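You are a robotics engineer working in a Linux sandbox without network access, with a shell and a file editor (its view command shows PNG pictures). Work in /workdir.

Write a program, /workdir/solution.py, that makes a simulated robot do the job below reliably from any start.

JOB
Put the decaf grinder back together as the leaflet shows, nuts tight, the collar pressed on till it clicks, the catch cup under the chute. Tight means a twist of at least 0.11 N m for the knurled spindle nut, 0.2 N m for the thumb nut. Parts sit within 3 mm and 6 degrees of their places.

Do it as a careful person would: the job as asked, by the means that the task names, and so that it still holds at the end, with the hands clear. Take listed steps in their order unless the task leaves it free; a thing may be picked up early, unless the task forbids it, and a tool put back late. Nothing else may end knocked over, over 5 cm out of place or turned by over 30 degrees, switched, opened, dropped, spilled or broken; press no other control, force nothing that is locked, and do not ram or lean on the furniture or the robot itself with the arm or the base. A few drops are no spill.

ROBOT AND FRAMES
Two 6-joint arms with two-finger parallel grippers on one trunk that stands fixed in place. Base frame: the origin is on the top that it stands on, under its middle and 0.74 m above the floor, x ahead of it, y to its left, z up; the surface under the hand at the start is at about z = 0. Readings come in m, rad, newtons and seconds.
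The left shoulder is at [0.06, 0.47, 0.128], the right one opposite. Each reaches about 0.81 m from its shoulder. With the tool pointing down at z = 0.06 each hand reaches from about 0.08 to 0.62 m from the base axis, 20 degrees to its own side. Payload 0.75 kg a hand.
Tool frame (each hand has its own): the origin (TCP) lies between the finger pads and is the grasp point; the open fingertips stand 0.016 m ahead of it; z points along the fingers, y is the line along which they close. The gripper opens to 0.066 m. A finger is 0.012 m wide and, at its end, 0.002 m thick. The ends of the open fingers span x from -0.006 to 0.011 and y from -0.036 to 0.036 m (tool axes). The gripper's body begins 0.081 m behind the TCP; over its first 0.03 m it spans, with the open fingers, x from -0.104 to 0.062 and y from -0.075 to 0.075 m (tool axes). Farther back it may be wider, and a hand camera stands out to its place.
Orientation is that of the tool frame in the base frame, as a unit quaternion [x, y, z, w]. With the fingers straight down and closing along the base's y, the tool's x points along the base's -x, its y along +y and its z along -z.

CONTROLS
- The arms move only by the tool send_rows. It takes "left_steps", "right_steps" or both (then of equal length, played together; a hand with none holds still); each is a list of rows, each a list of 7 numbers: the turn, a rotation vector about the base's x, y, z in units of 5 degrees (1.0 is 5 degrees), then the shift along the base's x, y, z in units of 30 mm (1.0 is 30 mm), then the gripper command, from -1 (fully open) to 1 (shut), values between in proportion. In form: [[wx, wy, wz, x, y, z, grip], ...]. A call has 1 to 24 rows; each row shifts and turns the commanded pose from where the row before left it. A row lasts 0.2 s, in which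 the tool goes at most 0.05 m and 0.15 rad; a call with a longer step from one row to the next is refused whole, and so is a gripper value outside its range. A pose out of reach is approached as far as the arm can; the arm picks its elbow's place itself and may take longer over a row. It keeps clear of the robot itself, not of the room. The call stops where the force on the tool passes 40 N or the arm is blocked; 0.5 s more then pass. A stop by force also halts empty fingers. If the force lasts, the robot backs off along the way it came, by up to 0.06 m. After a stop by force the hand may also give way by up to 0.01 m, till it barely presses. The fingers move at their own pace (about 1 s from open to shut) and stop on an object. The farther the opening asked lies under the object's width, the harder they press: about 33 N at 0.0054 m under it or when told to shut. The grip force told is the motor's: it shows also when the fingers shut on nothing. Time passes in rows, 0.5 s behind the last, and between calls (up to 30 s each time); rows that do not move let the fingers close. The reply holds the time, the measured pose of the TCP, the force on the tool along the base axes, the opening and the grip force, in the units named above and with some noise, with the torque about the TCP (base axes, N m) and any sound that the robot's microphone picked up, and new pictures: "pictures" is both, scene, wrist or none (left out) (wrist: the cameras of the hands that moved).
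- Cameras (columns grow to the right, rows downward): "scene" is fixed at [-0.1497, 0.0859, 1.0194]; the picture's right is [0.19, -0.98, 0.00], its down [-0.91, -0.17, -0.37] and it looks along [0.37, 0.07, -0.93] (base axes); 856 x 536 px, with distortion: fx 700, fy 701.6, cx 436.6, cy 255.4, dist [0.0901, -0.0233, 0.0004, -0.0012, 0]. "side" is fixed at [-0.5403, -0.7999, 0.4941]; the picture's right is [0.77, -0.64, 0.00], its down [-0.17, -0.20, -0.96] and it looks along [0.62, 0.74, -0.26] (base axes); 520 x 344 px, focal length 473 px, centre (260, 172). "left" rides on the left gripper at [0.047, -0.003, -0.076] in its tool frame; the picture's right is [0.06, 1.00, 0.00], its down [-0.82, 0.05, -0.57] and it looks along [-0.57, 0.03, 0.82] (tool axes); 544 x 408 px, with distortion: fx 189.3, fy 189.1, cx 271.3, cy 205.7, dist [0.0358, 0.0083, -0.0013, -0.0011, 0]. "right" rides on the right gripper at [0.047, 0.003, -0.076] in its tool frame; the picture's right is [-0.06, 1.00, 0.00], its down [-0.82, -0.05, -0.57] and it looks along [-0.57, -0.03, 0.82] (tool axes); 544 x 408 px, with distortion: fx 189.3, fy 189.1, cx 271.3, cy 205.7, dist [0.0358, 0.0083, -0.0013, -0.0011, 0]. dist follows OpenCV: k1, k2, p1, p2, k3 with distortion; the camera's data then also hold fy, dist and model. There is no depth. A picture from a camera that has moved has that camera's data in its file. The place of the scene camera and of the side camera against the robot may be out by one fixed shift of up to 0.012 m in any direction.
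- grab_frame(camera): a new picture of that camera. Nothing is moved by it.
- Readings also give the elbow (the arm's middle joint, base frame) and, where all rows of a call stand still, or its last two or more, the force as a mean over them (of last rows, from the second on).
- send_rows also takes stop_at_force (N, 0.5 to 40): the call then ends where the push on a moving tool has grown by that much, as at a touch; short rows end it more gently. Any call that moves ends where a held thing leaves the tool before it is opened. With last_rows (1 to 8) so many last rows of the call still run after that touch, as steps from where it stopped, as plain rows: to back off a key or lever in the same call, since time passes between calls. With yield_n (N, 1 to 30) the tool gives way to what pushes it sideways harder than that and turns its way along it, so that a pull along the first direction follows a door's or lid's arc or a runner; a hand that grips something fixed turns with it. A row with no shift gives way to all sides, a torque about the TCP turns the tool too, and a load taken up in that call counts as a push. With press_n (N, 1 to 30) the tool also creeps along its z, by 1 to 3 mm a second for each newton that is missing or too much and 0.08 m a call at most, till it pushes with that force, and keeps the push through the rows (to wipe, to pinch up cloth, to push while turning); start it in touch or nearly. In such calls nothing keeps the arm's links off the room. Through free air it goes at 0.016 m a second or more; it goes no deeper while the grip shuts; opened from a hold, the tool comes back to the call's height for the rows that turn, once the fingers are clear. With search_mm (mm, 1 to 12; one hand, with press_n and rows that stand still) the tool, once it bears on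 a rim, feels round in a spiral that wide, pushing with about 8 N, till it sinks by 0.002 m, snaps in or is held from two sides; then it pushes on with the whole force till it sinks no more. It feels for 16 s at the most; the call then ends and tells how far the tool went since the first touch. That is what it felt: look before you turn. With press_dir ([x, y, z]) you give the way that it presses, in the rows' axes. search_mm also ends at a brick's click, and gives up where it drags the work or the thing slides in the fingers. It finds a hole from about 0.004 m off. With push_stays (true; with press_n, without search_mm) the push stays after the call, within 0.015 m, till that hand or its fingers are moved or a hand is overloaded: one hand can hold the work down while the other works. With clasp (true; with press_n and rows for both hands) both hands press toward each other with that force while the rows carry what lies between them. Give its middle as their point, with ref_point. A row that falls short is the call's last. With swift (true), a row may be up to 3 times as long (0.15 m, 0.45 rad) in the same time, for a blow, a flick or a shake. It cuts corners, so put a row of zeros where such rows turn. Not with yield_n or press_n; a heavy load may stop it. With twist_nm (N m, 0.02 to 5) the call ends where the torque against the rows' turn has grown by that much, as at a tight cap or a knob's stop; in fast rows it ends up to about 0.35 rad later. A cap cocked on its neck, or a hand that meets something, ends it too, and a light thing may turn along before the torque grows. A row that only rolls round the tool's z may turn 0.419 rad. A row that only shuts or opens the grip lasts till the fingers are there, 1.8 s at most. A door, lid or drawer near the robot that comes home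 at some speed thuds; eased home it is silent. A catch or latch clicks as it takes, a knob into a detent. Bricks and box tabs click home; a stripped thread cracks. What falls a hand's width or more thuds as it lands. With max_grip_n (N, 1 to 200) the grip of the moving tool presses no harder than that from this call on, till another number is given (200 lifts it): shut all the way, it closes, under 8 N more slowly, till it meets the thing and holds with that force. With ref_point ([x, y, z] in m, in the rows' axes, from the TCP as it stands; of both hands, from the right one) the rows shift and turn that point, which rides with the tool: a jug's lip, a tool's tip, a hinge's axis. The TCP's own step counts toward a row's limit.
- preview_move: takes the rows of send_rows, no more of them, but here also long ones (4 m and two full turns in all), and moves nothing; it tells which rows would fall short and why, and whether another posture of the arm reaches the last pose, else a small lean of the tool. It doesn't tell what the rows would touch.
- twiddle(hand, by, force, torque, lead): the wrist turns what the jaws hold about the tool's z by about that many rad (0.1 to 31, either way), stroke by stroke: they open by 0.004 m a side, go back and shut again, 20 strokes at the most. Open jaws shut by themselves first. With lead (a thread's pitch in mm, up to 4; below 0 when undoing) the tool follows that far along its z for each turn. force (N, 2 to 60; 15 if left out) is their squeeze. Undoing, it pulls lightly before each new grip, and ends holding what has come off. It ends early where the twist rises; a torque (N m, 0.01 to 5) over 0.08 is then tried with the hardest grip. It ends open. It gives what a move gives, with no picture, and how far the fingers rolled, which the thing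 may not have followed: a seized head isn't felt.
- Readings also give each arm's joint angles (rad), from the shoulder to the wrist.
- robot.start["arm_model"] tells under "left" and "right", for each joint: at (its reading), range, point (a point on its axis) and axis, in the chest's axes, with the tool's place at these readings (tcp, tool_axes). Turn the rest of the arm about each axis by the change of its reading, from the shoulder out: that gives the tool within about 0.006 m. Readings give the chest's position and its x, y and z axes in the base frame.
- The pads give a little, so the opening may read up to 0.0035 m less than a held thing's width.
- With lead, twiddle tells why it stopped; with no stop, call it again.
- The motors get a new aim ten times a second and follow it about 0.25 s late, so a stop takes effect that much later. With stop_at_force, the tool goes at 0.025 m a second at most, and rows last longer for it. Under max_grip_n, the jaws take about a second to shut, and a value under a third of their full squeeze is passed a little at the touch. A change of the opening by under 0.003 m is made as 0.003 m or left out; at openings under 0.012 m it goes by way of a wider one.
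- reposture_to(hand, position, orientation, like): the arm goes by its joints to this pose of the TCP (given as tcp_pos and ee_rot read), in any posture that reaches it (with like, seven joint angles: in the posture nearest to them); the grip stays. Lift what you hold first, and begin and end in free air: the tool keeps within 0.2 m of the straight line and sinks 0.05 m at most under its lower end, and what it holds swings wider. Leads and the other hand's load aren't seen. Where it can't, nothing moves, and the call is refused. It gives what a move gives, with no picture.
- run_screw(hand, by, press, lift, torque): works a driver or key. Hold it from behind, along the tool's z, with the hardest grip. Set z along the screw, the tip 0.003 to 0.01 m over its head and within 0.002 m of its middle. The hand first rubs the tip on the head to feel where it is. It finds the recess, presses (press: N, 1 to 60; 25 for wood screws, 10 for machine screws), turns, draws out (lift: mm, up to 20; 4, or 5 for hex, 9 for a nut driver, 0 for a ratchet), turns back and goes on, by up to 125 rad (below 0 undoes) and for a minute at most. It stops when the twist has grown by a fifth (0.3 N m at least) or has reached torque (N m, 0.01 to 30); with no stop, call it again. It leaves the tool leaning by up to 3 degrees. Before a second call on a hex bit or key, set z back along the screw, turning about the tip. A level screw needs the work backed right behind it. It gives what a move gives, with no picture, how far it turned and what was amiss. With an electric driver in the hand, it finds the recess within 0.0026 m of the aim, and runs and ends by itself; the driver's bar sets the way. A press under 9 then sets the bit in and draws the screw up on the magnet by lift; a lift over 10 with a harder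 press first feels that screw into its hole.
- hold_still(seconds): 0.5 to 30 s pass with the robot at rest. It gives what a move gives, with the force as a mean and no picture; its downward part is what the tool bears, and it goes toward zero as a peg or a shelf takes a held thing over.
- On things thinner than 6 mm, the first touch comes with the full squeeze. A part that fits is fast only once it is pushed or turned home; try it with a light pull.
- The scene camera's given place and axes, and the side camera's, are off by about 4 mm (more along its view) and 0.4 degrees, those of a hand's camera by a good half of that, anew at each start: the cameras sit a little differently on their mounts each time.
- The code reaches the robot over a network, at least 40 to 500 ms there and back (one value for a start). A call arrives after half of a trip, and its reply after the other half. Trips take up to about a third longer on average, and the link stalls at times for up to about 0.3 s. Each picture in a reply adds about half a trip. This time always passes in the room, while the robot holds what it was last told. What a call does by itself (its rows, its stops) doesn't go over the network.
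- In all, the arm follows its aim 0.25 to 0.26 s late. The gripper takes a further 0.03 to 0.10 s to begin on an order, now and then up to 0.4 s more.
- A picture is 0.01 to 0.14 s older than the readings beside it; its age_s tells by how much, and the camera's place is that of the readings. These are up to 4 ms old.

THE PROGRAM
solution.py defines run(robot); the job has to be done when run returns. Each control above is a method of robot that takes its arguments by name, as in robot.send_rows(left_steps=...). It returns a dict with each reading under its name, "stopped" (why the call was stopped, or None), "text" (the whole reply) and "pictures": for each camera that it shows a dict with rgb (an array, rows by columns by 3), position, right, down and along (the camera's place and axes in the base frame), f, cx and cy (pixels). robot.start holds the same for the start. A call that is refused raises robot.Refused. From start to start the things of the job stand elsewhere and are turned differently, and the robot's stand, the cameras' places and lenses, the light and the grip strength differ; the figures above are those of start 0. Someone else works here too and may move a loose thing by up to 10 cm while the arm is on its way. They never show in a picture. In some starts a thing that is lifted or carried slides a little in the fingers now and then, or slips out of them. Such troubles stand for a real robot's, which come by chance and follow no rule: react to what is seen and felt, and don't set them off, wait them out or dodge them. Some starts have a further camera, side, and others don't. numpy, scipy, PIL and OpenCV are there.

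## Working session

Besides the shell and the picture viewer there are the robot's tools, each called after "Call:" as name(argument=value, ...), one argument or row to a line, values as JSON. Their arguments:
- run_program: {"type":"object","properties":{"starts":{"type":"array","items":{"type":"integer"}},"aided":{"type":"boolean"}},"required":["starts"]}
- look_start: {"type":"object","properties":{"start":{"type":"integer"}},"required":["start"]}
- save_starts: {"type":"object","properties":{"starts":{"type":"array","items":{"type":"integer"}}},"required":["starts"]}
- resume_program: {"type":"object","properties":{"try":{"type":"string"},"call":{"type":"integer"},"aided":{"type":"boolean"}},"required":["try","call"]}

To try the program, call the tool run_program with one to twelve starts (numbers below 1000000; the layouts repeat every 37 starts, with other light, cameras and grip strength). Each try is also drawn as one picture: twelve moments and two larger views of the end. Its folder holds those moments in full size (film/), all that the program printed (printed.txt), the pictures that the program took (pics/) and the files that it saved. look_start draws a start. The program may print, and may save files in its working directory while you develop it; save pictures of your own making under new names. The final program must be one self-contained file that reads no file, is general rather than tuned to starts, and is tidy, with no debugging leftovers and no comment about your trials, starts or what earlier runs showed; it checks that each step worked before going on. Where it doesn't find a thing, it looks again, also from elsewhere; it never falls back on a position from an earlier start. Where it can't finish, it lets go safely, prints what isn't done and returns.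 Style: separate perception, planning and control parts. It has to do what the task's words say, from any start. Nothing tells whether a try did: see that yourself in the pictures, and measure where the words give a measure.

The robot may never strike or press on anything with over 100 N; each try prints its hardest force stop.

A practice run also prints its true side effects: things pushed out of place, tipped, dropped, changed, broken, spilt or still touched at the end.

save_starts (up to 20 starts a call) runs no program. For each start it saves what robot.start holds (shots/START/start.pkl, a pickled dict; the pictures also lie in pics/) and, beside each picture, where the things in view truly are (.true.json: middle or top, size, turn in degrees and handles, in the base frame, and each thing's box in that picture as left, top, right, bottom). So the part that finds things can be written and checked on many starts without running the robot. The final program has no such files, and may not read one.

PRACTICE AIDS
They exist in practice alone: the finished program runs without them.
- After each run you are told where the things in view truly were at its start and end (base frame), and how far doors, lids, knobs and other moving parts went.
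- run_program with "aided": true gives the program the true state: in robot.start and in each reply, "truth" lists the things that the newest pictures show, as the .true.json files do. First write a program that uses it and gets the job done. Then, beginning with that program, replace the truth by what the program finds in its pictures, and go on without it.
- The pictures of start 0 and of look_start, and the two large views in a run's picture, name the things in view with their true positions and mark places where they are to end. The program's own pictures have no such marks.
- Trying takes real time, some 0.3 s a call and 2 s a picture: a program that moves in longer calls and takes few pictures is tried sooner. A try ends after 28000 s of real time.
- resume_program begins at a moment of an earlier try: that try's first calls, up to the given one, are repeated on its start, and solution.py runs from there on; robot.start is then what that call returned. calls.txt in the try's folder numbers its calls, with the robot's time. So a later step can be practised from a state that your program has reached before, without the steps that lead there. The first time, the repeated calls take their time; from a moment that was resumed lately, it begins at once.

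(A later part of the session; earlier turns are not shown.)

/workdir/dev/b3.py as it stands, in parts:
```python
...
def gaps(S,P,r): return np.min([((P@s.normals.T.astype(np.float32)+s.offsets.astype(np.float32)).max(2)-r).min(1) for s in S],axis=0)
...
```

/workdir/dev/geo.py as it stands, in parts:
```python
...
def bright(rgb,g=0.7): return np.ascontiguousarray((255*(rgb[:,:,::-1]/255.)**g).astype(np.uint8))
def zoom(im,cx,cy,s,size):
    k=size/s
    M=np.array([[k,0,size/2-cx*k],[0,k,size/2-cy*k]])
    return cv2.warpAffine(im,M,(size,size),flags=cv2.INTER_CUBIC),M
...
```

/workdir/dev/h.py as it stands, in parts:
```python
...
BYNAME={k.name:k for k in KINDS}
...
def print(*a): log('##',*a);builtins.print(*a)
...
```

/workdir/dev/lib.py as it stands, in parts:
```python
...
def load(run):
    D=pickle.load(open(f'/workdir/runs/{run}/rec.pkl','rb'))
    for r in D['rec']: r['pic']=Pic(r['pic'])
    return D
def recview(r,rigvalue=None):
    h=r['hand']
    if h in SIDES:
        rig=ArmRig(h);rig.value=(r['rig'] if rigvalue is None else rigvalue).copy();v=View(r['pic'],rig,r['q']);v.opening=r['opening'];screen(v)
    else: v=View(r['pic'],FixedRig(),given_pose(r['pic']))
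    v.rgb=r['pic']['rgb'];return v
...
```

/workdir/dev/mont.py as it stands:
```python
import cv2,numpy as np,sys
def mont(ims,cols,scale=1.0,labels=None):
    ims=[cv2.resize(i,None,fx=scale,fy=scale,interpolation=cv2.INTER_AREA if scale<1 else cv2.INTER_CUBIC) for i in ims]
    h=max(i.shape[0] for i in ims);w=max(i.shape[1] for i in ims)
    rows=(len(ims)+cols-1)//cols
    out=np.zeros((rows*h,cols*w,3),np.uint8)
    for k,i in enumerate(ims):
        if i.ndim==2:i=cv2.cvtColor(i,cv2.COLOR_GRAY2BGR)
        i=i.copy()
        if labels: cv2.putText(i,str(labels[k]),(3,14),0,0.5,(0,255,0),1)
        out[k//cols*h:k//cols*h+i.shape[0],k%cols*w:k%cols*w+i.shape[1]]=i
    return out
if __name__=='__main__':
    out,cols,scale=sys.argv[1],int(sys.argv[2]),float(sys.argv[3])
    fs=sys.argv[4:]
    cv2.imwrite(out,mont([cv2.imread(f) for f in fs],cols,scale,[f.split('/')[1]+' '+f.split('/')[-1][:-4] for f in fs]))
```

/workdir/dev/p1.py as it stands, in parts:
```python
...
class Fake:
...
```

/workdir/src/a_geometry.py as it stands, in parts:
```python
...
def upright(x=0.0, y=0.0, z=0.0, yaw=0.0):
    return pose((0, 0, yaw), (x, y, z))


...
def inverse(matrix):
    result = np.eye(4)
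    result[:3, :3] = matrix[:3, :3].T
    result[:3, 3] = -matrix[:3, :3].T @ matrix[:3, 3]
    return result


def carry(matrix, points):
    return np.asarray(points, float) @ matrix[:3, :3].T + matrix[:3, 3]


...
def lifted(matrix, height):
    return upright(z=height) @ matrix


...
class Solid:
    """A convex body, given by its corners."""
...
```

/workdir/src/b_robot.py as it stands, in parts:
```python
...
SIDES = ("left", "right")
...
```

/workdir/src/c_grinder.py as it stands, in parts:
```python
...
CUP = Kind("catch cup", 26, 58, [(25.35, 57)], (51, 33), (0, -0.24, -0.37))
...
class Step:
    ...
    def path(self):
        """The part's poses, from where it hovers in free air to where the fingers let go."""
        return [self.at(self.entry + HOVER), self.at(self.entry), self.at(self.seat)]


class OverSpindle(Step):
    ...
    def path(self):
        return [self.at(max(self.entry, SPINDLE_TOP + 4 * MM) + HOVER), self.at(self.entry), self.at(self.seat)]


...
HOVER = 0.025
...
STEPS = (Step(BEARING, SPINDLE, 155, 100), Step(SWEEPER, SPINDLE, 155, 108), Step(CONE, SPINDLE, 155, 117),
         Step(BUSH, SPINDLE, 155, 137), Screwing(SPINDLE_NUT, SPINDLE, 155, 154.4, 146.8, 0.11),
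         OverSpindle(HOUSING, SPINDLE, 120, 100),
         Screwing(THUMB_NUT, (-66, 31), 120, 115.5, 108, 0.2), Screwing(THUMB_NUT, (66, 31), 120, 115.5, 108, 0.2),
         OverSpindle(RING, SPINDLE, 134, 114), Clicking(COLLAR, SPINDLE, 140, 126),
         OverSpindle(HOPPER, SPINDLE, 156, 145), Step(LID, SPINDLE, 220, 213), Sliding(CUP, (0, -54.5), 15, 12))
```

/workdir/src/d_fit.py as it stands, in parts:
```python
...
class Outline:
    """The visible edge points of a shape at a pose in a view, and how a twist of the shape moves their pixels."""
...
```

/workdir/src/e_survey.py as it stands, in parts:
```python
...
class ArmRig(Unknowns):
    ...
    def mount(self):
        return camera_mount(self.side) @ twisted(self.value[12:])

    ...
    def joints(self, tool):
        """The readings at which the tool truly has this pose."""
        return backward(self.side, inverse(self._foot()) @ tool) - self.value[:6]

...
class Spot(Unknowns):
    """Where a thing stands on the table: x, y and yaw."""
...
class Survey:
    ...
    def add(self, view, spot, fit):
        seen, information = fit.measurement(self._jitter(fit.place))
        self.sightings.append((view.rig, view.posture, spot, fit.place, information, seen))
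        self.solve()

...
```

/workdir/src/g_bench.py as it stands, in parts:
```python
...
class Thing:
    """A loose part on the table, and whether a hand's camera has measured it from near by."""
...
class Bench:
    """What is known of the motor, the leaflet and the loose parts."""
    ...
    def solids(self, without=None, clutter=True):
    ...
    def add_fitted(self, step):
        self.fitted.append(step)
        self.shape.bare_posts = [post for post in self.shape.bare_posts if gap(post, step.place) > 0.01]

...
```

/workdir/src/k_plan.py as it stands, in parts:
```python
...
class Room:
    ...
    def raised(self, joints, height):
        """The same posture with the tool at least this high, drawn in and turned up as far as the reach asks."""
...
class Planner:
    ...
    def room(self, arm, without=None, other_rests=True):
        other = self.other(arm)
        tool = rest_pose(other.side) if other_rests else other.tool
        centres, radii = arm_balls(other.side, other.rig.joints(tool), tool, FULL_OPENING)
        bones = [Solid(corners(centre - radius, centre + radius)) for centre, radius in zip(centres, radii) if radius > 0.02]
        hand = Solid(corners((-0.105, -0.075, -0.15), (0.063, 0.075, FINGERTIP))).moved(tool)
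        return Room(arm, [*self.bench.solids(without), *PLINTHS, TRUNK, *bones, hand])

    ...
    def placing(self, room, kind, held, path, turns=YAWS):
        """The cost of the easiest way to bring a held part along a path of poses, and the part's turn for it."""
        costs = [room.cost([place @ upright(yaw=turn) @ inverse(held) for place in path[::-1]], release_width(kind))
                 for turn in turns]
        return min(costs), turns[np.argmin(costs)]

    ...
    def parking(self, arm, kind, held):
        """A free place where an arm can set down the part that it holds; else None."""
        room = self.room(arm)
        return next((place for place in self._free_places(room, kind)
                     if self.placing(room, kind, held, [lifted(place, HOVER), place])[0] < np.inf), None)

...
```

```bash
cd /workdir && cat src/p_job.py src/z_run.py; cat dev/h.py dev/r.py dev/mk.sh
```

```text
# ======================================================================================================================
# Control: both arms at the bench
# ======================================================================================================================

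@dataclass
class Load:
    """A part in a hand, with its pose in the tool frame as it was taken and as it was last seen."""
    arm: Arm
    kind: Kind
    tilt: float
    taken: np.ndarray
    held: np.ndarray
    slid: bool = False

    @property
    def place(self):
        return self.arm.tool @ self.held

    def tool_for(self, place):
        return place @ inverse(self.held)

    def points(self):
        return carry(self.held, np.concatenate([solid.points for solid in self.kind.solids]))


class Hands:
    """Looks round the bench, takes parts up and sets them down. One arm works while the other rests."""

    def __init__(self, robot):
        self.robot = robot
        self.arms = {side: Arm(robot, side) for side in SIDES}
        self.bench = Bench()
        self.planner = Planner(self.bench, self.arms)
        self.scene_rig = FixedRig()
        self.tours, self.close_views = 0, []
        self.load = None

    def move(self, arm, tool):
        """Takes an arm along a free route to a pose."""
        cargo = self.load.points() if self.load and self.load.arm is arm else None
        for _ in range(3):
            if not arm.anchored:
                arm.anchor()
            opening = max(arm.opening, (1 - arm.grip) * FULL_OPENING / 2)
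            room = self.planner.room(arm, other_rests=False)
            course = room.route(tool, opening, cargo)
            if course is not None and not arm.travel(course):
                return
            arm.glide(room.way_out(opening, cargo))
        raise Mishap(f"the {arm.side} arm finds no free route")

    def rest(self, arm):
        if np.linalg.norm(arm.tool[:3, 3] - rest_pose(arm.side)[:3, 3]) > 0.04:
            self.move(arm, rest_pose(arm.side))

    def go(self, arm, tool):
        self.rest(self.planner.other(arm))
        self.move(arm, tool)

    def rise_and_rest(self):
        for arm in self.arms.values():
            arm.anchor()
            if arm.tool[2, 3] < 0.22:
                arm.glide(lifted(arm.tool, 0.26 - arm.tool[2, 3]), pace=1.0)
        for side in SIDES[::-1]:
            self.rest(self.arms[side])

    def find_motor(self):
        """Looks for the motor with the scene camera, and with the left hand's where that fails."""
        picture = self.robot.grab_frame(camera="scene")["pictures"]["scene"]
        if self.bench.find_motor(View(picture, self.scene_rig, given_pose(picture))) or self.bench.motor is not None:
            return
        for number, arm in product(range(2), self.arms.values()):
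            for tool in self.planner.tour(arm, number):
                self.go(arm, tool)
                if self.bench.find_motor(arm.view()):
                    return
        raise Stuck("the grinder's motor is not to be found")

    def look_round(self):
        """Takes both hands' cameras over the bench. That shows where the hands truly are, and where the parts stand."""
        views, self.close_views = self.close_views, []
        self.find_motor()
        self.bench.motor_touched()
        for arm in self.arms.values():
            arm.grip, sightings = -1.0, 0
            for number, tool in enumerate(self.planner.tour(arm, self.tours)):
                self.go(arm, tool)
                views.append(arm.view())
                if self.tours == 0 and number < 2:
                    self.bench.sight_fingers(views[-1], arm.opening)
                sightings += self.bench.sight_motor(views[-1]) is not None
            if sightings < 2 and self.tours == 0:
                raise Mishap(f"the {arm.side} camera does not find the motor")
        self.tours += 1
        self.bench.take_stock(views, [step.kind for step in STEPS if step not in self.bench.fitted])

    def sight(self, arm, thing):
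        view = arm.view()
        if not self.bench.sight_thing(view, thing):
            self.close_views = [view]
            raise Mishap(f"the {thing.kind.name} is not where it was seen")

    def choose(self, step, thing):
        """The easiest plan for a part that the robot agrees to."""
        for plan in self.planner.plans(step, thing)[:25]:
            arm = plan.arm
            self.rest(self.planner.other(arm))
            course = self.planner.room(arm).route(plan.lookout(thing.spot.pose()), FULL_OPENING)
            if course is not None and arm.can_reach([*course, arm.rig.joints(plan.grasp(thing.spot.pose()))]):
                return plan
        raise Mishap(f"no hand can get at the {thing.kind.name}")

    def approach(self, step, thing):
        """Brings a hand over a part and measures it there. Returns the plan for taking it."""
        kind = thing.kind
        for _ in range(3):
            plan = self.choose(step, thing)
            arm, before = plan.arm, thing.spot.value.copy()
            arm.grip = 1 - 2 * open_width(kind) / FULL_OPENING
            self.go(arm, plan.lookout(thing.spot.pose()))
            self.sight(arm, thing)
            turn = wrapped(thing.spot.value[2] - before[2], kind.period) if kind.period else 0.0
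            plan.yaw += turn
            cost = self.planner.room(arm, thing).cost([plan.grasp(thing.spot.pose())], open_width(kind))
            if abs(turn) < 0.15 and cost < plan.cost + 6:
                return plan
        raise Mishap(f"there is no room to take the {kind.name}")

    def close_on(self, plan, thing):
        """Comes down round a part, with a last look on the way, and shuts the fingers. Tells whether they hold it."""
        arm, kind = plan.arm, thing.kind
        arm.glide(withdrawn(plan.grasp(thing.spot.pose()), rise(kind) - 0.02))
        self.sight(arm, thing)
        if kind is SWEEPER:
            plan.yaw += wrapped(thing.spot.value[2] - plan.yaw, kind.period)
        grasp, tolerance = plan.grasp(thing.spot.pose()), 0.0008 if kind.radius < 0.02 else 0.0014
        arm.sink_to(withdrawn(grasp, rise(kind) - 0.026), tolerance=0.0015, slack=0.003)
        if kind.height - kind.tip > 0.015:
            arm.glide(withdrawn(grasp, 0.006), pace=0.3)
        if arm.sink_to(grasp, tolerance, slack=1.3 * tolerance) < 2.5 * tolerance:
            arm.open_to(0.0)
        if -0.005 < arm.opening - kind.width < 0.003:
            return True
        arm.open_to(open_width(kind))
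        arm.glide(withdrawn(arm.tool, rise(kind)))
        return False

    def pick(self, plan, thing):
        arm, kind = plan.arm, thing.kind
        if not any(self.close_on(plan, thing) for _ in range(3)):
            raise Mishap(f"the fingers did not get hold of the {kind.name}")
        held = inverse(arm.tool) @ thing.spot.pose()
        held = pose((held[1, 2] / held[2, 2], 0, 0)) @ held
        held[1, 3] = 0.0
        self.bench.things.remove(thing)
        self.load = Load(arm, kind, plan.tilt, held, held)
        arm.glide(withdrawn(lifted(arm.tool, 0.008), 0.022))
        self.check_hold()

    def check_hold(self):
        if self.load.arm.opening < self.load.kind.width - 0.008:
            raise Slipped(f"the {self.load.kind.name} has slipped out of the fingers")

    def look_at_load(self):
        """Measures how the part lies in the fingers. Returns the view."""
        load = self.load
        self.check_hold()
        view = load.arm.view()
        load.held, load.slid = self.bench.sight_load(view, load.kind, load.taken)
        view.screens += [(solid, inverse(load.arm.rig.mount()) @ load.held) for solid in load.kind.solids]
        return view

    def let_go(self, arm, kind, height):
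        """Opens the fingers, and draws the hand back till they are this far above where they were."""
        arm.anchor()
        if self.load:
            self.check_hold()
        arm.open_to(release_width(kind))
        self.load = None
        arm.glide(arm.tool @ upright(z=height / min(arm.tool[2, 2], -0.7)))

    def set_down(self, place=None):
        """Stands the part on the table, at the given place if that is free, else at another."""
        load, arm, kind = self.load, self.load.arm, self.load.kind
        for option in (place, self.planner.parking(arm, kind, load.held)):
            if option is not None:
                cost, turn = self.planner.placing(self.planner.room(arm), kind, load.held, [lifted(option, HOVER), option])
                if cost < np.inf:
                    break
        else:
            raise Stuck(f"there is no place to set the {kind.name} down")
        place = option @ upright(yaw=turn)
        self.go(arm, load.tool_for(lifted(place, HOVER)))
        self.look_at_load()
        clear = 0.012 if load.slid else 0.005
        arm.sink_to(load.tool_for(lifted(place, clear)), tolerance=0.002, slack=0.002)
        arm.feel((clear + 0.012) * DOWN, give=0.002)
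        standing = Thing(kind, Spot(*load.place[:2, 3], heading(load.place[:, 0])))
        self.let_go(arm, kind, rise(kind))
        self.bench.things.append(standing)

    def fetch(self, step):
        """Gets the step's part into the hand that is to fit it."""
        for _ in range(3):
            things = [thing for thing in self.bench.things if thing.kind is step.kind]
            if not things:
                raise Mishap(f"the {step.kind.name} is not to be seen")
            thing = min(things, key=lambda thing: gap(thing.spot.value, SHOULDER["left"]))
            plan = self.approach(step, thing)
            self.pick(plan, thing)
            if plan.relay is None:
                return
            self.set_down(plan.relay)
        raise Mishap(f"the {step.kind.name} cannot be brought into reach")


# ======================================================================================================================
# The job
# ======================================================================================================================

class Job(Hands):
    """Goes through the leaflet's steps."""
    NUDGES = [*circle(1.1 * MM, count=6)[[0, 3, 1, 4, 2, 5], :2], *circle(2.2 * MM, count=8)[[0, 4, 2, 6, 1, 5, 3, 7], :2]]
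    TRIES = 8
    nudges = None

    def motor_near(self, view, step):
        """The motor's upright pose, such that the step's place is where this view has it."""
        self.bench.motor_touched()
        seen = self.bench.sight_motor(view)
        if seen is None:
            return self.bench.motor.pose()
        entry = step.at(step.entry)
        return upright(*carry(seen, entry[:3, 3]), heading(seen[:, 0])) @ inverse(entry)

    def take_aim(self, step):
        """Measures the part in the fingers and the motor in one picture. Returns the motor's pose."""
        view = self.look_at_load()
        if self.load.slid:
            raise Mishap(f"the {step.kind.name} has slid in the fingers")
        return self.motor_near(view, step)

    def present(self, step):
        """Holds the part over its place. Returns the turn about its own axis with which it is to go there."""
        load = self.load
        cost, yaw = self.planner.fitting(self.planner.room(load.arm), step, load.held, load.tilt)
        if cost == np.inf:
            raise Mishap(f"the {step.kind.name} cannot be fitted as it is held")
        self.go(load.arm, load.tool_for(self.bench.motor.pose() @ step.path()[0] @ upright(yaw=yaw)))
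        return upright(yaw=yaw)

    def lower(self, step, goal):
        """Lets the part down from its entry till it rests. Tells whether its foot has come to the height goal."""
        load, arm = self.load, self.load.arm

        def down_to(height):
            return (load.place[2, 3] - height) * DOWN

        free = arm.feel(down_to(max(step.entry - 0.008, goal - 0.006)))
        if free and step.entry - goal > 0.02:
            arm.glide(pose(shift=down_to(goal + 0.006)) @ arm.tool, pace=0.25, learn=False)
        if free:
            arm.feel(down_to(goal - 0.008))
        self.check_hold()
        return load.place[2, 3] < goal + min(0.0045, 0.0018 + 0.17 * (step.entry - goal))

    def insert(self, step, turn, goal, takes=None):
        """Puts the part down to the height goal, and tries beside its place where it meets a rim.

        takes: a further test of each try, as a function of the motor's pose.
        """
        load, arm = self.load, self.load.arm
        motor = self.take_aim(step)
        for number, nudge in enumerate([(0, 0), (0, 0), *islice(self.nudges, 6)]):
            def tool_at(height):
                return load.tool_for(motor @ upright(*nudge) @ step.at(height) @ turn)

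            arm.glide(tool_at(step.entry + 0.009), pace=0.3)
            if number < 2 or number % 3 == 0:
                motor = self.take_aim(step)
            arm.sink_to(tool_at(step.entry + 0.003))
            if self.lower(step, goal) and (takes is None or takes(motor)):
                return
            arm.glide(lifted(arm.tool, max(0.002, step.entry + 0.007 - load.place[2, 3])), pace=0.25)
        raise Mishap(f"the {step.kind.name} does not go into its place")

    def screw(self, step, turn):
        arm, tilt = self.load.arm, self.load.tilt
        arc = self.planner.arc(self.planner.room(arm), step, tilt)
        runner = NutRunner(arm, step, tilt, arc, lambda: self.motor_near(arm.view(), step))
        self.insert(step, turn, step.start, runner.engage)
        self.load = None
        runner.run()

    def press(self, step, turn):
        """Sets the part on, and presses it ever harder till it clicks."""
        arm = self.load.arm
        arm.heard = ""
        self.insert(step, turn, step.seat + 0.003)
        arm.anchor()
        rest = arm.joints + arm.lag.lead(arm.joints, np.array([0, 1, 1, 0, 0, 0]))
        for force in np.arange(6, 40, 3):
            if "snap" in arm.heard or "click" in arm.heard:
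                return
            if arm.push(force * DOWN, rest):
                break
        if not arm.is_held_down():
            raise Mishap(f"the {step.kind.name} has not clicked")

    def slide(self, step, turn):
        """Slides the part in just above its floor, trims its place by eye, and lets it down."""
        load, arm = self.load, self.load.arm
        *_, outside, inside = (place @ turn for place in step.path())
        motor = self.take_aim(step)
        arm.glide(load.tool_for(motor @ lifted(outside, 0.02)), pace=0.4)
        motor = self.take_aim(step)
        arm.sink_to(load.tool_for(motor @ outside), slack=0.001)
        motor = self.take_aim(step)
        arm.glide(load.tool_for(motor @ upright(y=-0.005) @ inside), pace=0.2, learn=False)
        for _ in range(5):
            arm.step(load.tool_for(motor @ inside), learn=False)
            motor = self.take_aim(step)
            if gap(load.place[:3, 3], (motor @ inside)[:3, 3]) < 0.0012:
                break
        arm.feel((load.place[2, 3] - step.seat + 0.004) * DOWN, stride=0.001, give=0.0015)
        if gap(load.place[:3, 3], (motor @ inside)[:3, 3]) > 0.0025:
            raise Mishap(f"the {step.kind.name} does not go into its place")

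    def back_out(self, step):
        """Takes the part back to where it hovered."""
        load, hover = self.load, self.bench.motor.pose() @ step.path()[0]
        shift = hover[:3, 3] - load.place[:3, 3]
        if isinstance(step, Sliding):
            load.arm.glide(pose(shift=shift * [1, 1, 0]) @ lifted(load.arm.tool, 0.001), pace=0.25)
        load.arm.glide(lifted(load.arm.tool, max(0.002, shift[2])), pace=0.3)

    def put_in_place(self, step):
        arm, turn = self.load.arm, self.present(step)
        try:
            if isinstance(step, Sliding):
                self.slide(step, turn)
            elif isinstance(step, Screwing):
                self.screw(step, turn)
            elif isinstance(step, Clicking):
                self.press(step, turn)
            else:
                self.insert(step, turn, step.seat)
        except Mishap:
            if self.load:
                self.back_out(step)
            raise
        self.let_go(arm, step.kind, step.kind.height - step.kind.tip + 0.012)
        self.bench.add_fitted(step)

    def recover(self, mishap):
        """Empties the hands after a mishap. Tells whether the bench is still as it is known."""
        known = self.load is not None and not isinstance(mishap, Slipped)
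        try:
            if known:
                self.set_down()
        except Slipped:
            known = False
        self.load = None
        return known

    def fit(self, step):
        known, self.nudges = self.tours > 0, cycle(self.NUDGES)
        for _ in range(self.TRIES):
            try:
                if not known:
                    self.look_round()
                self.fetch(step)
                self.put_in_place(step)
                return
            except Mishap as mishap:
                print(f"Trying again: {mishap}.")
                known = self.recover(mishap)
        raise Stuck(f"the {step.kind.name} could not be fitted")

    def clear_away(self):
        """Sets down what is still held, and takes both hands away from the work."""
        if self.load:
            self.recover(None)
        for arm in self.arms.values():
            if arm.grip == 1:
                arm.open_to(min(arm.opening + 0.01, FULL_OPENING))
            self.rest(arm)

    def do(self):
        self.rise_and_rest()
        for step in STEPS:
            self.fit(step)


def run(robot):
    job = Job(robot)
    for part in (job.do, job.clear_away):
        try:
            part()
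        except (Stuck, Mishap, robot.Refused) as trouble:
            print(f"Stopped: {trouble}.")
    left = [step.kind.name for step in STEPS if step not in job.bench.fitted]
    print(f"Not fitted: {', '.join(left)}." if left else "The grinder is back together.")
# ---- dev harness
import pickle,time,traceback,inspect,builtins
np.set_printoptions(precision=2,suppress=True,linewidth=200)
BYNAME={k.name:k for k in KINDS}
_LOG=None
def log(*a):
    global _LOG
    _LOG=_LOG or open('log.txt','w');builtins.print(*a,file=_LOG,flush=True)
def print(*a): log('##',*a);builtins.print(*a)
class Log:
    def __init__(s,robot,start):
        s.r=robot;s.start=start;s.Refused=robot.Refused;s.truth={};s.n=0;s.trace=[];s.note(start);s.keys=set(start)
    def note(s,r):
        for n in {t['name'] for t in r.get('truth') or []}: s.truth[n]=[dict(t,call=s.n) for t in r['truth'] if t['name']==n]
    def __getattr__(s,k):
        def f(**kw):
            r=getattr(s.r,k)(**kw);s.n+=1;s.note(r);s.last=r
            s.trace.append((s.n,k,kw,{a:b for a,b in r.items() if a not in('pictures','text','truth')}))
            if k=='preview_move' and 'every row is in reach' not in r['text']: log('   preview:',r['text'][20:120].replace('\n',' '))
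            if k in('send_rows','reposture_to'):
                new={a:r[a] for a in set(r)-s.keys if 'mean force' not in a and 'allow' not in a and 'so far' not in a}
                new={a:b for a,b in new.items() if 'torque' not in str(b)}
                if new or r['stopped'] and 'torque' not in r['stopped']: log('   call',s.n,str(new)[:170],r['stopped'])
            return r
        return f
class DevJob(Job):
    def __init__(s,robot,start=None):
        s.r=Log(robot,start or robot.start);super().__init__(s.r);s.rec=[];s.t0=time.time();s.marks={};s.hook();s.now=''
    def hook(s):
        for a in s.arms.values():
            def f(course,a=a,**k):
                q0=a.joints;r=Arm.follow(a,course,**k)
                s.r.trace[-1][3]['lag']=dict(side=a.side,q0=q0,q=a.joints,aim=a.aim,way=a.way.copy(),goal=course[-1],ok=k.get('learn',True) and a.anchored and not r,by=inspect.stack(0)[1].function);return r
            def v(a=a):
                w=Arm.view(a);s.keep(a.side,inspect.stack(0)[1].function,w.posture,a.opening,a.rig.value.copy());return w
            a.follow=f;a.view=v
    def keep(s,cam,tag,q,opening=None,rig=None):
        p=dict(s.r.last['pictures'][cam]);p['jpg']=cv2.imencode('.jpg',p.pop('rgb'),[cv2.IMWRITE_JPEG_QUALITY,97,cv2.IMWRITE_JPEG_SAMPLING_FACTOR,cv2.IMWRITE_JPEG_SAMPLING_FACTOR_444])[1]
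        s.rec.append(dict(tag=tag+' '+(s.load.kind.name if s.load else s.now),hand=cam,pic=p,q=q,opening=opening,truth=dict(s.r.truth),rig=rig,call=s.r.n,tour=s.tours,
            held=s.load and s.load.taken.copy(),motor=s.bench.motor and s.bench.motor.value.copy(),fitted=len(s.bench.fitted)))
    def tru(s,kind,near=None):
        L=s.r.truth.get(kind.name)
        if not L:return ''
        m=s.r.truth['grinder motor'][0];t=min(L,key=lambda t:gap(t['centre'],m['centre'] if near is None else near))
        loc=carry(inverse(upright(*m['centre'][:2],0,np.radians(m['yaw']))),t['centre'])*1000
        return f"TRUE {t['centre'][:2]} local {loc[:2].round(1)} z {t['foot_top_z']} tilt {t['tilt']} yaw {t['yaw']} (age {s.r.n-t['call']})"
    def look_at_load(s):
        v=super().look_at_load();l=s.bench.last
        log(f'  {s.r.n} load q {l[0]:.2f} {l[1]:.2f} px {l[2]:.1f} {(l[3]*1000).round(0)}',s.load.arm.opening,'SLID' if s.load.slid else '',s.tru(s.load.kind,s.load.place[:3,3]) if l[2]>2 else '');return v
    def motor_near(s,view,step):
        b=s.bench.motor.pose();m=super().motor_near(view,step);l=s.bench.last
        log(f'  {s.r.n} motor q {l[0]:.2f} share {l[1]:.2f} moved {(twist_between(b@step.at(step.entry),m@step.at(step.entry))[2:]*1000).round(1)}');return m
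    def lower(s,step,goal):
        r=super().lower(step,goal);log(f'  {s.r.n} lower {r} foot {s.load.place[2,3]*1000:.1f} goal {goal*1000:.1f} F {s.load.arm.force}');return r
    def pick(s,plan,thing):
        log(f'  {s.r.n} plan',plan.arm.side,f'cost {plan.cost:.1f} yaw {plan.yaw:.2f} tilt {plan.tilt} lift {plan.lift}',None if plan.relay is None else plan.relay[:2,3],'at',thing.spot.value*1000,[t['centre'] for t in s.r.truth.get(thing.kind.name,[])]);super().pick(plan,thing)
    def sight(s,arm,thing):
        try: super().sight(arm,thing)
        finally:
            if s.bench.last<.55: log(f'  {s.r.n} sight q {s.bench.last:.2f}',thing.spot.value*1000,[t['centre'] for t in s.r.truth.get(thing.kind.name,[])])
    def close_on(s,plan,thing):
        r=super().close_on(plan,thing)
        if not r: log(f'  {s.r.n} close_on failed')
        return r
    def recover(s,m):
        r=super().recover(m)
        if isinstance(m,Slipped):
            s.r.grab_frame(camera='scene');s.keep('scene','slip',None);log('   SLIP',s.r.truth.get(s.now))
        return r
    def look_round(s):
        super().look_round();s.r.grab_frame(camera='scene');s.keep('scene','after',None)
        log(f'  {s.r.n} stock',' '.join(f"{t.kind.name.split()[-1][:4]} {t.score:.2f}"+(f"/{min(gap(t.spot.value,u['centre']) for u in s.r.truth[t.kind.name])*1000:.0f}" if t.kind.name in s.r.truth else '') for t in s.bench.things),len(s.bench.things),'of',13-len(s.bench.fitted))
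        for k in KINDS:
            for t in s.r.truth.get(k.name,[]):
                if t['tilt']>8: log('   TIPPED',t)
    def put_in_place(s,step):
        a=s.load.arm;super().put_in_place(step);s.check(a,step)
    def check(s,a,step):
        v=a.view();off=s.bench.sight_fitted(v,step,s.motor_near(v,step))
        log(f'  {s.r.n} fitted',None if off is None else (off*1000).round(1),f'q {s.bench.last:.2f}',s.tru(step.kind,carry(s.bench.motor.pose(),[*step.place,0])))
    def fit(s,step):
        s.now=step.kind.name;log(f'== {step.kind.name} call {s.r.n} real {time.time()-s.t0:.0f}s');s.mark(STEPS.index(step));super().fit(step)
    def mark(s,i):
        if s.tours: s.marks[i]=(s.r.n,pickle.dumps(dict(rigs={h:a.rig.value for h,a in s.arms.items()},lag={h:(a.lag.state,a.lag.doubt) for h,a in s.arms.items()},motor=s.bench.motor.value,leaflet=s.bench.leaflet,clutter=[c.points for c in s.bench.clutter],
            things=[(t.kind.name,t.spot.value) for t in s.bench.things],grip={h:a.grip for h,a in s.arms.items()})))
    def restore(s,O,i):
        for h,a in s.arms.items():
            a.rig.value=O['rigs'][h].copy();a.lag.state,a.lag.doubt=O['lag'][h];a.grip=O['grip'][h];a.rig.guess=a.rig.value.copy();a.rig.spread=a.rig.spread*.05
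        b=s.bench;b.motor=Spot(*O['motor'],.001,.005);b.leaflet=O['leaflet'];b.things=[Thing(BYNAME[n],Spot(*v)) for n,v in O['things']];b.clutter=[Solid(c) for c in O['clutter']];s.tours=1
        for st in STEPS[:i]: b.add_fitted(st)
        s.r.keys|=set(s.r.start)
    def save(s):
        pickle.dump(dict(rec=s.rec,trace=s.r.trace,marks=s.marks,spot=s.bench.motor and s.bench.motor.value,rigs={h:a.rig.value for h,a in s.arms.items()}),open('rec.pkl','wb'));print('calls',s.r.n,f'real {time.time()-s.t0:.0f}s')
def _wrap(name,fmt):
    old=getattr(NutRunner,name)
    def f(s,*a,**k):
        t=time.time();r=old(s,*a,**k);log(f'   {s.arm.robot.n} {name}',fmt(s,r),f'{time.time()-t:.0f}s');return r
    setattr(NutRunner,name,f)
_wrap('stroke',lambda s,r:f'{s.turned:.1f} twist {s.arm.twist:.2f} {r}')
_wrap('wring',lambda s,r:f'{np.array(s.last)} {s.arm.opening}')
_wrap('engage',lambda s,r:f'{r} turned {s.turned:.1f} arc {np.array(s.arc)}')
def dev_run(robot,cls=DevJob,old=None,i=0,steps=None):
    st=None
    if old:
        O=pickle.loads(pickle.load(open(f'/workdir/runs/{old}/rec.pkl','rb'))['marks'][i][1])
        st=robot.send_rows(left_steps=[[0]*6+[O['grip']['left']]],right_steps=[[0]*6+[O['grip']['right']]],pictures='both')
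    j=cls(robot,st)
    def work():
        if old:
            j.restore(O,i)
            for step in STEPS[i:steps]: j.fit(step)
        else: j.do()
    for part in (work,j.clear_away):
        try: part()
        except (Stuck,Mishap) as e: print('Stopped:',e)
        except Exception: log(traceback.format_exc());print(traceback.format_exc()[-300:])
    print('fitted',len(j.bench.fitted));j.save()
def run(robot): dev_run(robot)
#!/bin/bash
# mk.sh [dev files...] : builds solution.py
cd /workdir; cat src/[a-y]_*.py > solution.py; for f in "$@"; do cat $f >> solution.py; done; python3 -m py_compile solution.py && rm -rf __pycache__
```

```bash
cd /workdir && ls runs | tail -15 && sed -n '/== catch cup/,$p' runs/031_start11/log.txt | cut -c1-220 | head -40; sed -n '/== catch cup/,$p' runs/031_start27/log.txt | cut -c1-220 | head -30
```

```text
030_start6
030_start8
031_start10
031_start11
031_start12
031_start13
031_start15
031_start16
031_start17
031_start27
031_start35
031_start36
031_start7
031_start9
032_start12
== catch cup call 872 real 1932s
  875 plan left cost 2.0 yaw 1.05 tilt -0.4 lift 0.0 None at [ 114.76 -145.23   -0.  ] [[0.117, -0.143, 0.029]]
  888 load q 0.88 0.92 px 3.0 [-22.  -4. -33.  -1.  -3.   3.] 0.0499  TRUE [0.357, 0.284] local [ -2.5 -80.7] z [0.115, 0.173] tilt 0 yaw 58.0 (age 0)
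  888 motor q 0.97 share 0.40 moved [ 1.2  0.2 -0.3 -0. ]
  890 load q 0.85 0.89 px 3.0 [-37.   3. -37.  -1.  -3.   3.] 0.0499  TRUE [0.355, 0.286] local [  0.  -81.9] z [0.035, 0.093] tilt 0 yaw 58.0 (age 0)
  890 motor q 0.96 share 0.38 moved [ 1.1 -0.4 -0.2 -0.4]
  894 load q 0.93 0.93 px 3.0 [-23.  -1. -27.  -1.  -3.   3.] 0.0499  TRUE [0.356, 0.287] local [ -0.6 -83.2] z [0.014, 0.072] tilt 0 yaw 59.0 (age 0)
  894 motor q 0.96 share 0.38 moved [ 0.9  0.1  0.1 -0.6]
  897 load q 0.80 0.82 px 2.8 [ -9.  -4. -16.  -1.  -2.   2.] 0.0499  TRUE [0.345, 0.261] local [  0.9 -55. ] z [0.014, 0.072] tilt 1 yaw 58.0 (age 0)
  897 motor q 0.95 share 0.23 moved [-0.1 -0.   0.4 -0.7]
  899 load q 0.70 0.83 px 2.9 [  8. -15. -19.  -0.  -1.   2.] 0.0499 SLID TRUE [0.346, 0.26] local [ -0.4 -54.4] z [0.014, 0.073] tilt 0 yaw 58.0 (age 0)
## Trying again: the catch cup has slid in the fingers.
## Stopped: the left arm finds no free route
## Stopped: the left arm finds no free route
## fitted 12
## calls 907 real 2017s
== catch cup call 836 real 1409s
  839 plan left cost 5.9 yaw -2.62 tilt -0.3 lift 0.012 None at [404.2   21.94  -0.  ] [[0.403, 0.022, 0.029]]
  850 load q 0.70 0.81 px 3.5 [ 23.   4. -66.  -2.   0.   2.] 0.0507 SLID TRUE [0.458, 0.175] local [  4.  -86.3] z [0.114, 0.172] tilt 0 yaw -88.0 (age 0)
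## Trying again: the catch cup has slid in the fingers.
## Stopped: the left arm finds no free route
## Stopped: the left arm finds no free route
## fitted 12
## calls 858 real 1465s
```

```bash
cd /workdir && cat dev/lib.py dev/p1.py dev/show.py dev/tr.py
```

```text
"""dev: loads the source parts into one namespace + helpers"""
import glob,pickle,json,time,sys
sys.path.insert(0,'/workdir/dev')
for f in sorted(glob.glob('/workdir/src/[a-y]_*.py')): exec(compile(open(f).read(),f,'exec'))
from mont import mont
from geo import bright,zoom,things
np.set_printoptions(precision=2,suppress=True,linewidth=200)
BYNAME={k.name:k for k in KINDS}
def given(c):
    T=np.eye(4);R=np.array([c['right'],c['down'],c['along']],float).T;u,_,v=np.linalg.svd(R);T[:3,:3]=u@v;T[:3,3]=c['position'];return T
def oldview(r,rig):
    h=r['hand'];T=given(r['pic'])@inverse(camera_mount(h));T[:3,3]=r['read'][h+'_tcp_pos']
    v=View(r['pic'],rig,backward(h,T));v.opening=r['read'][h+'_opening'];v.rgb=r['pic']['rgb'];return v
def screen(v): v.screens=[(FINGER_SOLID,inverse(v.rig.mount())@f) for f in finger_poses(v.opening)]
def dots(v,items,k=2,g=0.6):
    im=cv2.resize(bright(v.rgb,g),None,fx=k,fy=k,interpolation=cv2.INTER_CUBIC)
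    for it in items:
        px=it if isinstance(it,np.ndarray) else Outline(v,*it).pixels
        for u in px: cv2.circle(im,tuple(np.round(((u+.5)*k-.5)*8).astype(int)),7,(0,255,0),-1,cv2.LINE_AA,3)
    return im
class Pic(dict):
    def __missing__(s,k):
        if k!='rgb': raise KeyError(k)
        return cv2.imdecode(s['jpg'],1)
def load(run):
    D=pickle.load(open(f'/workdir/runs/{run}/rec.pkl','rb'))
    for r in D['rec']: r['pic']=Pic(r['pic'])
    return D
def recview(r,rigvalue=None):
    h=r['hand']
    if h in SIDES:
        rig=ArmRig(h);rig.value=(r['rig'] if rigvalue is None else rigvalue).copy();v=View(r['pic'],rig,r['q']);v.opening=r['opening'];screen(v)
    else: v=View(r['pic'],FixedRig(),given_pose(r['pic']))
    v.rgb=r['pic']['rgb'];return v
def truepose(r,name,k=0):
    t=r['truth'][name][k];return upright(*t['centre'][:2],t['foot_top_z'][0],np.radians(t['yaw']))
from lib import *
def truth_of(s):
    T=[]
    for f in sorted(glob.glob(f'/workdir/shots/{s}/pics/*.true.json')):
        for t in json.load(open(f))['things']:
            if not any(t['name']==u['name'] and t['centre']==u['centre'] for u in T):T.append(t)
    return T
class Fake:
    def __init__(s,side): s.side=side;s.rig=ArmRig(side);s.opening=.066;s.park()
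    def park(s):
        a=.0 if s.side=='left' else .6;s.joints=s.rig.joints(pointing_down(SHOULDER[s.side]*[1,1,0]+[.2*np.cos(a),.2*np.sin(a),.27],a))
    @property
    def tool(s): return s.rig.tool(s.joints)
def bench_of(T):
    b=Bench()
    for t in T:
        y=np.radians(t['yaw']);c=t['centre']
        if t['name']=='grinder motor': b.motor=Spot(*c[:2],y)
        elif t['name']=='grinder leaflet': b.leaflet=upright(*c[:2],0,y)@upright(y=-.0965)
        elif t['name'] in BYNAME and c[1]>-.4: b.things.append(Thing(BYNAME[t['name']],Spot(*c[:2],y)))
    return b
if __name__=='__main__':
  for s in (map(int,sys.argv[1:]) if sys.argv[1:] else range(37)):
    T=truth_of(s);b=bench_of(T);arms={h:Fake(h) for h in SIDES};P=Planner(b,arms);out=[];t0=time.time()
    for st in STEPS:
        c=[t for t in b.things if t.kind is st.kind]
        if not c: out.append('?');b.fitted.append(st);continue
        th=c[0];txt=''
        for k in range(2):
            pl=P.plans(st,th)
            if not pl: txt+=f'NONE({st.kind.name}{th.spot.value[:2]})';break
            p=pl[0];txt+=f"{p.arm.side[0]}{p.cost:.0f}"+(f"t{p.tilt*10:.0f}" if p.tilt else '')+('^' if p.lift else '')
            if p.relay is None:break
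            txt+='>';th.spot=Spot(*p.relay[:2,3],th.spot.value[2])
        out.append(txt);b.things.remove(th);b.fitted.append(st)
    print(s,b.motor.value[:2],round(np.degrees(b.motor.value[2])),' '.join(out),f'{time.time()-t0:.0f}s',flush=True)
from lib import *
import re
run,pat=sys.argv[1:3];size=int(sys.argv[3]) if len(sys.argv)>3 else 130;px=int(sys.argv[4]) if len(sys.argv)>4 else 300
D=load(run)['rec'];ims=[];L=[]
for i,r in enumerate(D):
    if re.search(pat,r['tag']): ims.append(zoom(bright(r['pic']['rgb'],.6),272,165 if size<400 else 204,size,px)[0]);L.append(f"{i} {r['tag']}")
cv2.imwrite('/workdir/dev/v/a.png',mont(ims,max(1,1600//px),1,L))
from lib import *
run=sys.argv[1];a,b=map(int,sys.argv[2:4]);h=sys.argv[4] if len(sys.argv)>4 else 'left'
D=pickle.load(open(f'/workdir/runs/{run}/rec.pkl','rb'));rig=ArmRig(h);rig.value=D['rigs'][h];M=inverse(upright(*D['spot'][:2],yaw=D['spot'][2]))
for n,k,kw,r in D['trace']:
    if a<=n<=b and h+'_tcp_pos' in r:
        q=backward(h,pose(Rotation.from_quat(r[h+'_ee_rot']).as_rotvec(),r[h+'_tcp_pos']));T=M@rig.tool(q)
        rows=np.array(kw.get(h+'_steps',[[0]*7]))
        print(n,k,len(rows),'cmd',rows[:,3:6].sum(0)*30,'local',T[:3,3]*1000,'axis',(T[:2,2]*1000).round(),'F',r[h+'_wrist_force'],'open',r[h+'_opening'],r['stopped'] or '')
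```

```bash
cd /workdir && ls -lt --time-style=full-iso src dev | grep -v '^total' | head -24 | cut -c25-; ls -ld --time-style=full-iso runs/03[012]_start{0,12,9,8} 2>/dev/null | cut -c25-; cd dev; python3 tr.py 031_start11 899 907 | cut -c1-170; python3 tr.py 031_start27 850 858 | cut -c1-170
```

```text
      1444 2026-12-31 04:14:28.272418577 +0000 b3.py
      1037 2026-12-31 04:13:37.244065680 +0000 b2.py
       800 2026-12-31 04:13:21.476780823 +0000 b1.py
      1246 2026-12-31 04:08:43.440404033 +0000 e_self.py
      1604 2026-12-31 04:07:52.952401903 +0000 a8.py
      3085 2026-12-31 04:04:28.952393299 +0000 a7.py
      1604 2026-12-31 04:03:35.108746190 +0000 a6.py
       492 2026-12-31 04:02:41.400638345 +0000 a5.py
      1059 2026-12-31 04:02:41.396388763 +0000 a4.py
      2113 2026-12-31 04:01:22.664385442 +0000 a3.py
      1839 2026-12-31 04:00:31.090496080 +0000 a2.py
      1721 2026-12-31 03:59:46.988381406 +0000 a1.py
       310 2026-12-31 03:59:00.912379463 +0000 p4.py
       504 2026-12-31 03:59:00.864930066 +0000 st.py
       831 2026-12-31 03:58:29.216378126 +0000 s9.py
       393 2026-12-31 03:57:28.788375577 +0000 s8.py
      1835 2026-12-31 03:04:28.563396415 +0000 p1.py
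      7980 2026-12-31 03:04:28.563255755 +0000 h.py
      1393 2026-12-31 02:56:24.932221042 +0000 s7.py
       583 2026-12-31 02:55:56.608219847 +0000 s5.py
      1513 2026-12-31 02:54:37.768216522 +0000 s6.py
      1176 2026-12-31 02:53:46.972214379 +0000 s4.py
       793 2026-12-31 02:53:25.152754267 +0000 s3.py
 4096 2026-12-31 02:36:43.624171216 +0000 runs/030_start0
 4096 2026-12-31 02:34:26.768165444 +0000 runs/030_start8
 4096 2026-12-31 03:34:13.928316744 +0000 runs/031_start12
 4096 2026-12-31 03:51:44.324361048 +0000 runs/031_start9
 4096 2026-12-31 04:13:10.760415308 +0000 runs/032_start12
900 send_rows 7 cmd [ 6.99 27.03  0.94] local [  0.34 -84.71  64.07] axis [ 89. 383.] F [7.4, -3.4, -4.2] open 0.0499 
901 send_rows 12 cmd [  1.03  -1.61 102.39] local [  1.06 -84.1  161.85] axis [ 90. 386.] F [-0.7, 0.1, -6.9] open 0.0499 
902 send_rows 5 cmd [-1.2   0.47 29.9 ] local [  1.1  -84.03 192.94] axis [ 90. 385.] F [-1.2, 0.1, -6.6] open 0.0499 
903 send_rows 5 cmd [-1.08  0.44 30.33] local [  0.85 -84.45 222.98] axis [ 91. 385.] F [-0.4, -0.5, -6.1] open 0.0499 
904 send_rows 5 cmd [-1.15  0.07 30.27] local [  1.74 -85.04 253.48] axis [ 90. 382.] F [-1.4, 0.6, -7.4] open 0.0499 
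905 send_rows 5 cmd [ 3.54 -1.23 19.29] local [  1.5  -84.75 282.67] axis [ 92. 383.] F [-10.1, 3.2, -7.8] open 0.0499 
906 send_rows 5 cmd [-0.28 -0.23 29.76] local [  2.25 -84.82 312.52] axis [ 93. 383.] F [-11.6, 3.8, -9.4] open 0.0499 
907 send_rows 5 cmd [-0.76 -0.22 29.67] local [  2.11 -84.56 342.03] axis [ 92. 383.] F [-10.3, 4.3, -11.8] open 0.0499 
851 send_rows 4 cmd [-6.55 -4.59  1.23] local [  0.86 -80.77 174.09] axis [-187.  222.] F [19.2, -11.1, 4.6] open 0.0507 
852 send_rows 3 cmd [  2.78  -1.61 -13.41] local [  0.29 -80.73 177.42] axis [-191.  220.] F [-15.2, 9.9, -7.4] open 0.0507 
853 send_rows 5 cmd [-0.74 -0.76 30.29] local [ -0.37 -80.7  207.78] axis [-191.  224.] F [-17.1, 11.6, -9.8] open 0.0507 
854 send_rows 5 cmd [-0.4  -0.83 30.19] local [ -1.4  -80.09 238.74] axis [-194.  222.] F [-18.2, 10.8, -10.2] open 0.0507 
855 send_rows 6 cmd [-5.63 35.04 34.97] local [ 28.9  -76.58 257.56] axis [-194.  220.] F [19.8, -11.7, 8.1] open 0.0507 
856 send_rows 5 cmd [-0.07 29.58 22.53] local [ 58.15 -71.63 278.31] axis [-192.  220.] F [6.1, -3.4, -2.4] open 0.0507 
857 send_rows 6 cmd [-21.31  21.16  13.63] local [ 75.18 -47.82 297.5 ] axis [-192.  222.] F [18.2, -8.7, 9.5] open 0.0507 
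858 send_rows 5 cmd [-23.12  22.09  17.73] local [ 93.47 -23.85 318.01] axis [-191.  223.] F [14.5, -7.4, 7.7] open 0.0507 
```

```bash
cd /workdir/dev && cat > c1.py <<'E'
from p1 import *
def state(run,i,call):
    D=pickle.load(open(f'/workdir/runs/{run}/rec.pkl','rb'));O=pickle.loads(D['marks'][i][1])
    b=Bench();b.motor=Spot(*O['motor']);b.leaflet=O['leaflet'];b.things=[Thing(BYNAME[n],Spot(*v)) for n,v in O['things']];b.clutter=[Solid(c) for c in O['clutter']]
    for st in STEPS[:i]: b.add_fitted(st)
    arms={h:Fake(h) for h in SIDES}
    r=[t for t in D['trace'] if t[0]<=call and 'left_tcp_pos' in t[3]][-1][3]
    for h,a in arms.items(): a.rig.value=O['rigs'][h];a.joints=np.delete(r[h+'_joint angles'],2)
    return D,b,arms,Planner(b,arms)
if __name__=='__main__':
  for run,call in(('031_start11',901),('031_start27',852)):
    D,b,arms,P=state(run,12,call);b.things=[];held=[r for r in D['rec'] if r['held'] is not None][-1]['held'];a=arms['left']
    place=P.parking(a,CUP,held);room=P.room(a,other_rests=False)
    c,turn=P.placing(P.room(a),CUP,held,[lifted(place,HOVER),place]);goal=lifted(place,HOVER)@upright(yaw=turn)@inverse(held)
    cargo=carry(held,CUP.solids[0].points);s,e=a.joints,a.rig.joints(goal);print(place[:2,3],c,s,e,len(room.firsts),len(b.clutter))
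    for h in (.15,.24,.36):
        st=[s,room.raised(s,h),room.raised(e,h),e];G=np.array([room.gaps(j,.05,cargo) for p,q in zip(st,st[1:]) for j in np.linspace(p,q,15)])
        print(h,np.unravel_index(G.argmin(),G.shape),G.min().round(3),G.shape)
E
python3 c1.py; sed -n '/== thumb nut/,/== ring/p' ../runs/031_start13/log.txt | cut -c1-150 | grep -v "load q" | tail -22
```

```text
[0.1  0.13] 0.1510210777518528 [0.35 0.04 1.8  0.36 1.43 1.32] [1.35 0.29 1.77 0.17 1.44 0.55] 44 3
0.15 (np.int64(19), np.int64(18)) -0.026 (45, 44)
0.24 (np.int64(19), np.int64(19)) -0.016 (45, 44)
0.36 (np.int64(33), np.int64(28)) -0.008 (45, 44)
[0.08 0.16] 0.084953286413684 [0.56 0.6  0.88 0.21 1.78 1.19] [1.45 0.16 1.89 0.06 1.37 0.38] 44 3
0.15 (np.int64(18), np.int64(19)) -0.015 (45, 44)
0.24 (np.int64(18), np.int64(19)) -0.007 (45, 44)
0.36 (np.int64(36), np.int64(28)) -0.006 (45, 44)
  676 motor q 0.71 share 0.32 moved [-20.5   0.7  -1.9  -0. ]
  684 motor q 0.66 share 0.39 moved [34.1 -1.9  6.   0.2]
   691 stroke 12.8 twist -0.07 False 24s
   700 stroke 15.4 twist -0.08 False 16s
   705 stroke 18.0 twist -0.09 False 18s
  708 motor q 0.69 share 0.39 moved [-29.1   1.8  -5.6  -0.1]
   713 stroke 20.6 twist -0.07 False 24s
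   717 stroke 23.2 twist -0.01 False 25s
  727 motor q 0.71 share 0.43 moved [-3.3  0.2 -1.  -0.3]
  735 motor q 0.70 share 0.41 moved [18.  -4.3  0.4 -0.1]
   742 stroke 25.8 twist 0.01 False 27s
  745 motor q 0.72 share 0.34 moved [-15.5   2.6  -1.6  -0. ]
   750 stroke 28.4 twist 0.01 False 25s
   754 stroke 31.0 twist -0.06 False 24s
   763 stroke 33.6 twist -0.02 False 20s
  766 motor q 0.77 share 0.40 moved [ 1.5 -0.3 -0.1 -0. ]
   774 stroke 36.2 twist -0.12 False 28s
  784 motor q 0.91 share 0.42 moved [-4.9 -0.5 -0.1 -0.1]
  792 motor q 0.91 share 0.38 moved [ 1.4 -0.9 -1.  -0.4]
## Stopped: the fingers do not find the thumb nut on its post
## fitted 7
## calls 798 real 1612s
```

```bash
cd /workdir/dev && cat > c2.py <<'E'
from lib import *
import os
R=[]
for run in sorted(os.listdir('../runs')):
    if run[:3] in('030','031') and os.path.exists(f'../runs/{run}/rec.pkl'):
        R+=[(run,r) for r in load(run)['rec'] if r['tag']=='look_at_load catch cup']
pickle.dump([(a,{**r,'pic':dict(r['pic'])}) for a,r in R],open('/tmp/cups.pkl','wb'))
ims=[];seen=set()
for run,r in R:
    if run in seen: continue
    seen.add(run)
    if len(ims)<4 and run in('031_start11','031_start27','030_start2','030_start5'):
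        v=recview(r);g=inverse(v.rig.mount())@r['held'];px=Outline(v,CUP,g).pixels;c=px.mean(0)
        ims.append(zoom(bright(v.rgb,.7),int(c[0]),int(c[1]),190,380)[0])
cv2.imwrite('v/a.png',mont(ims,4,1,['']*4));print(len(R))
E
python3 c2.py
```

```text
59
```

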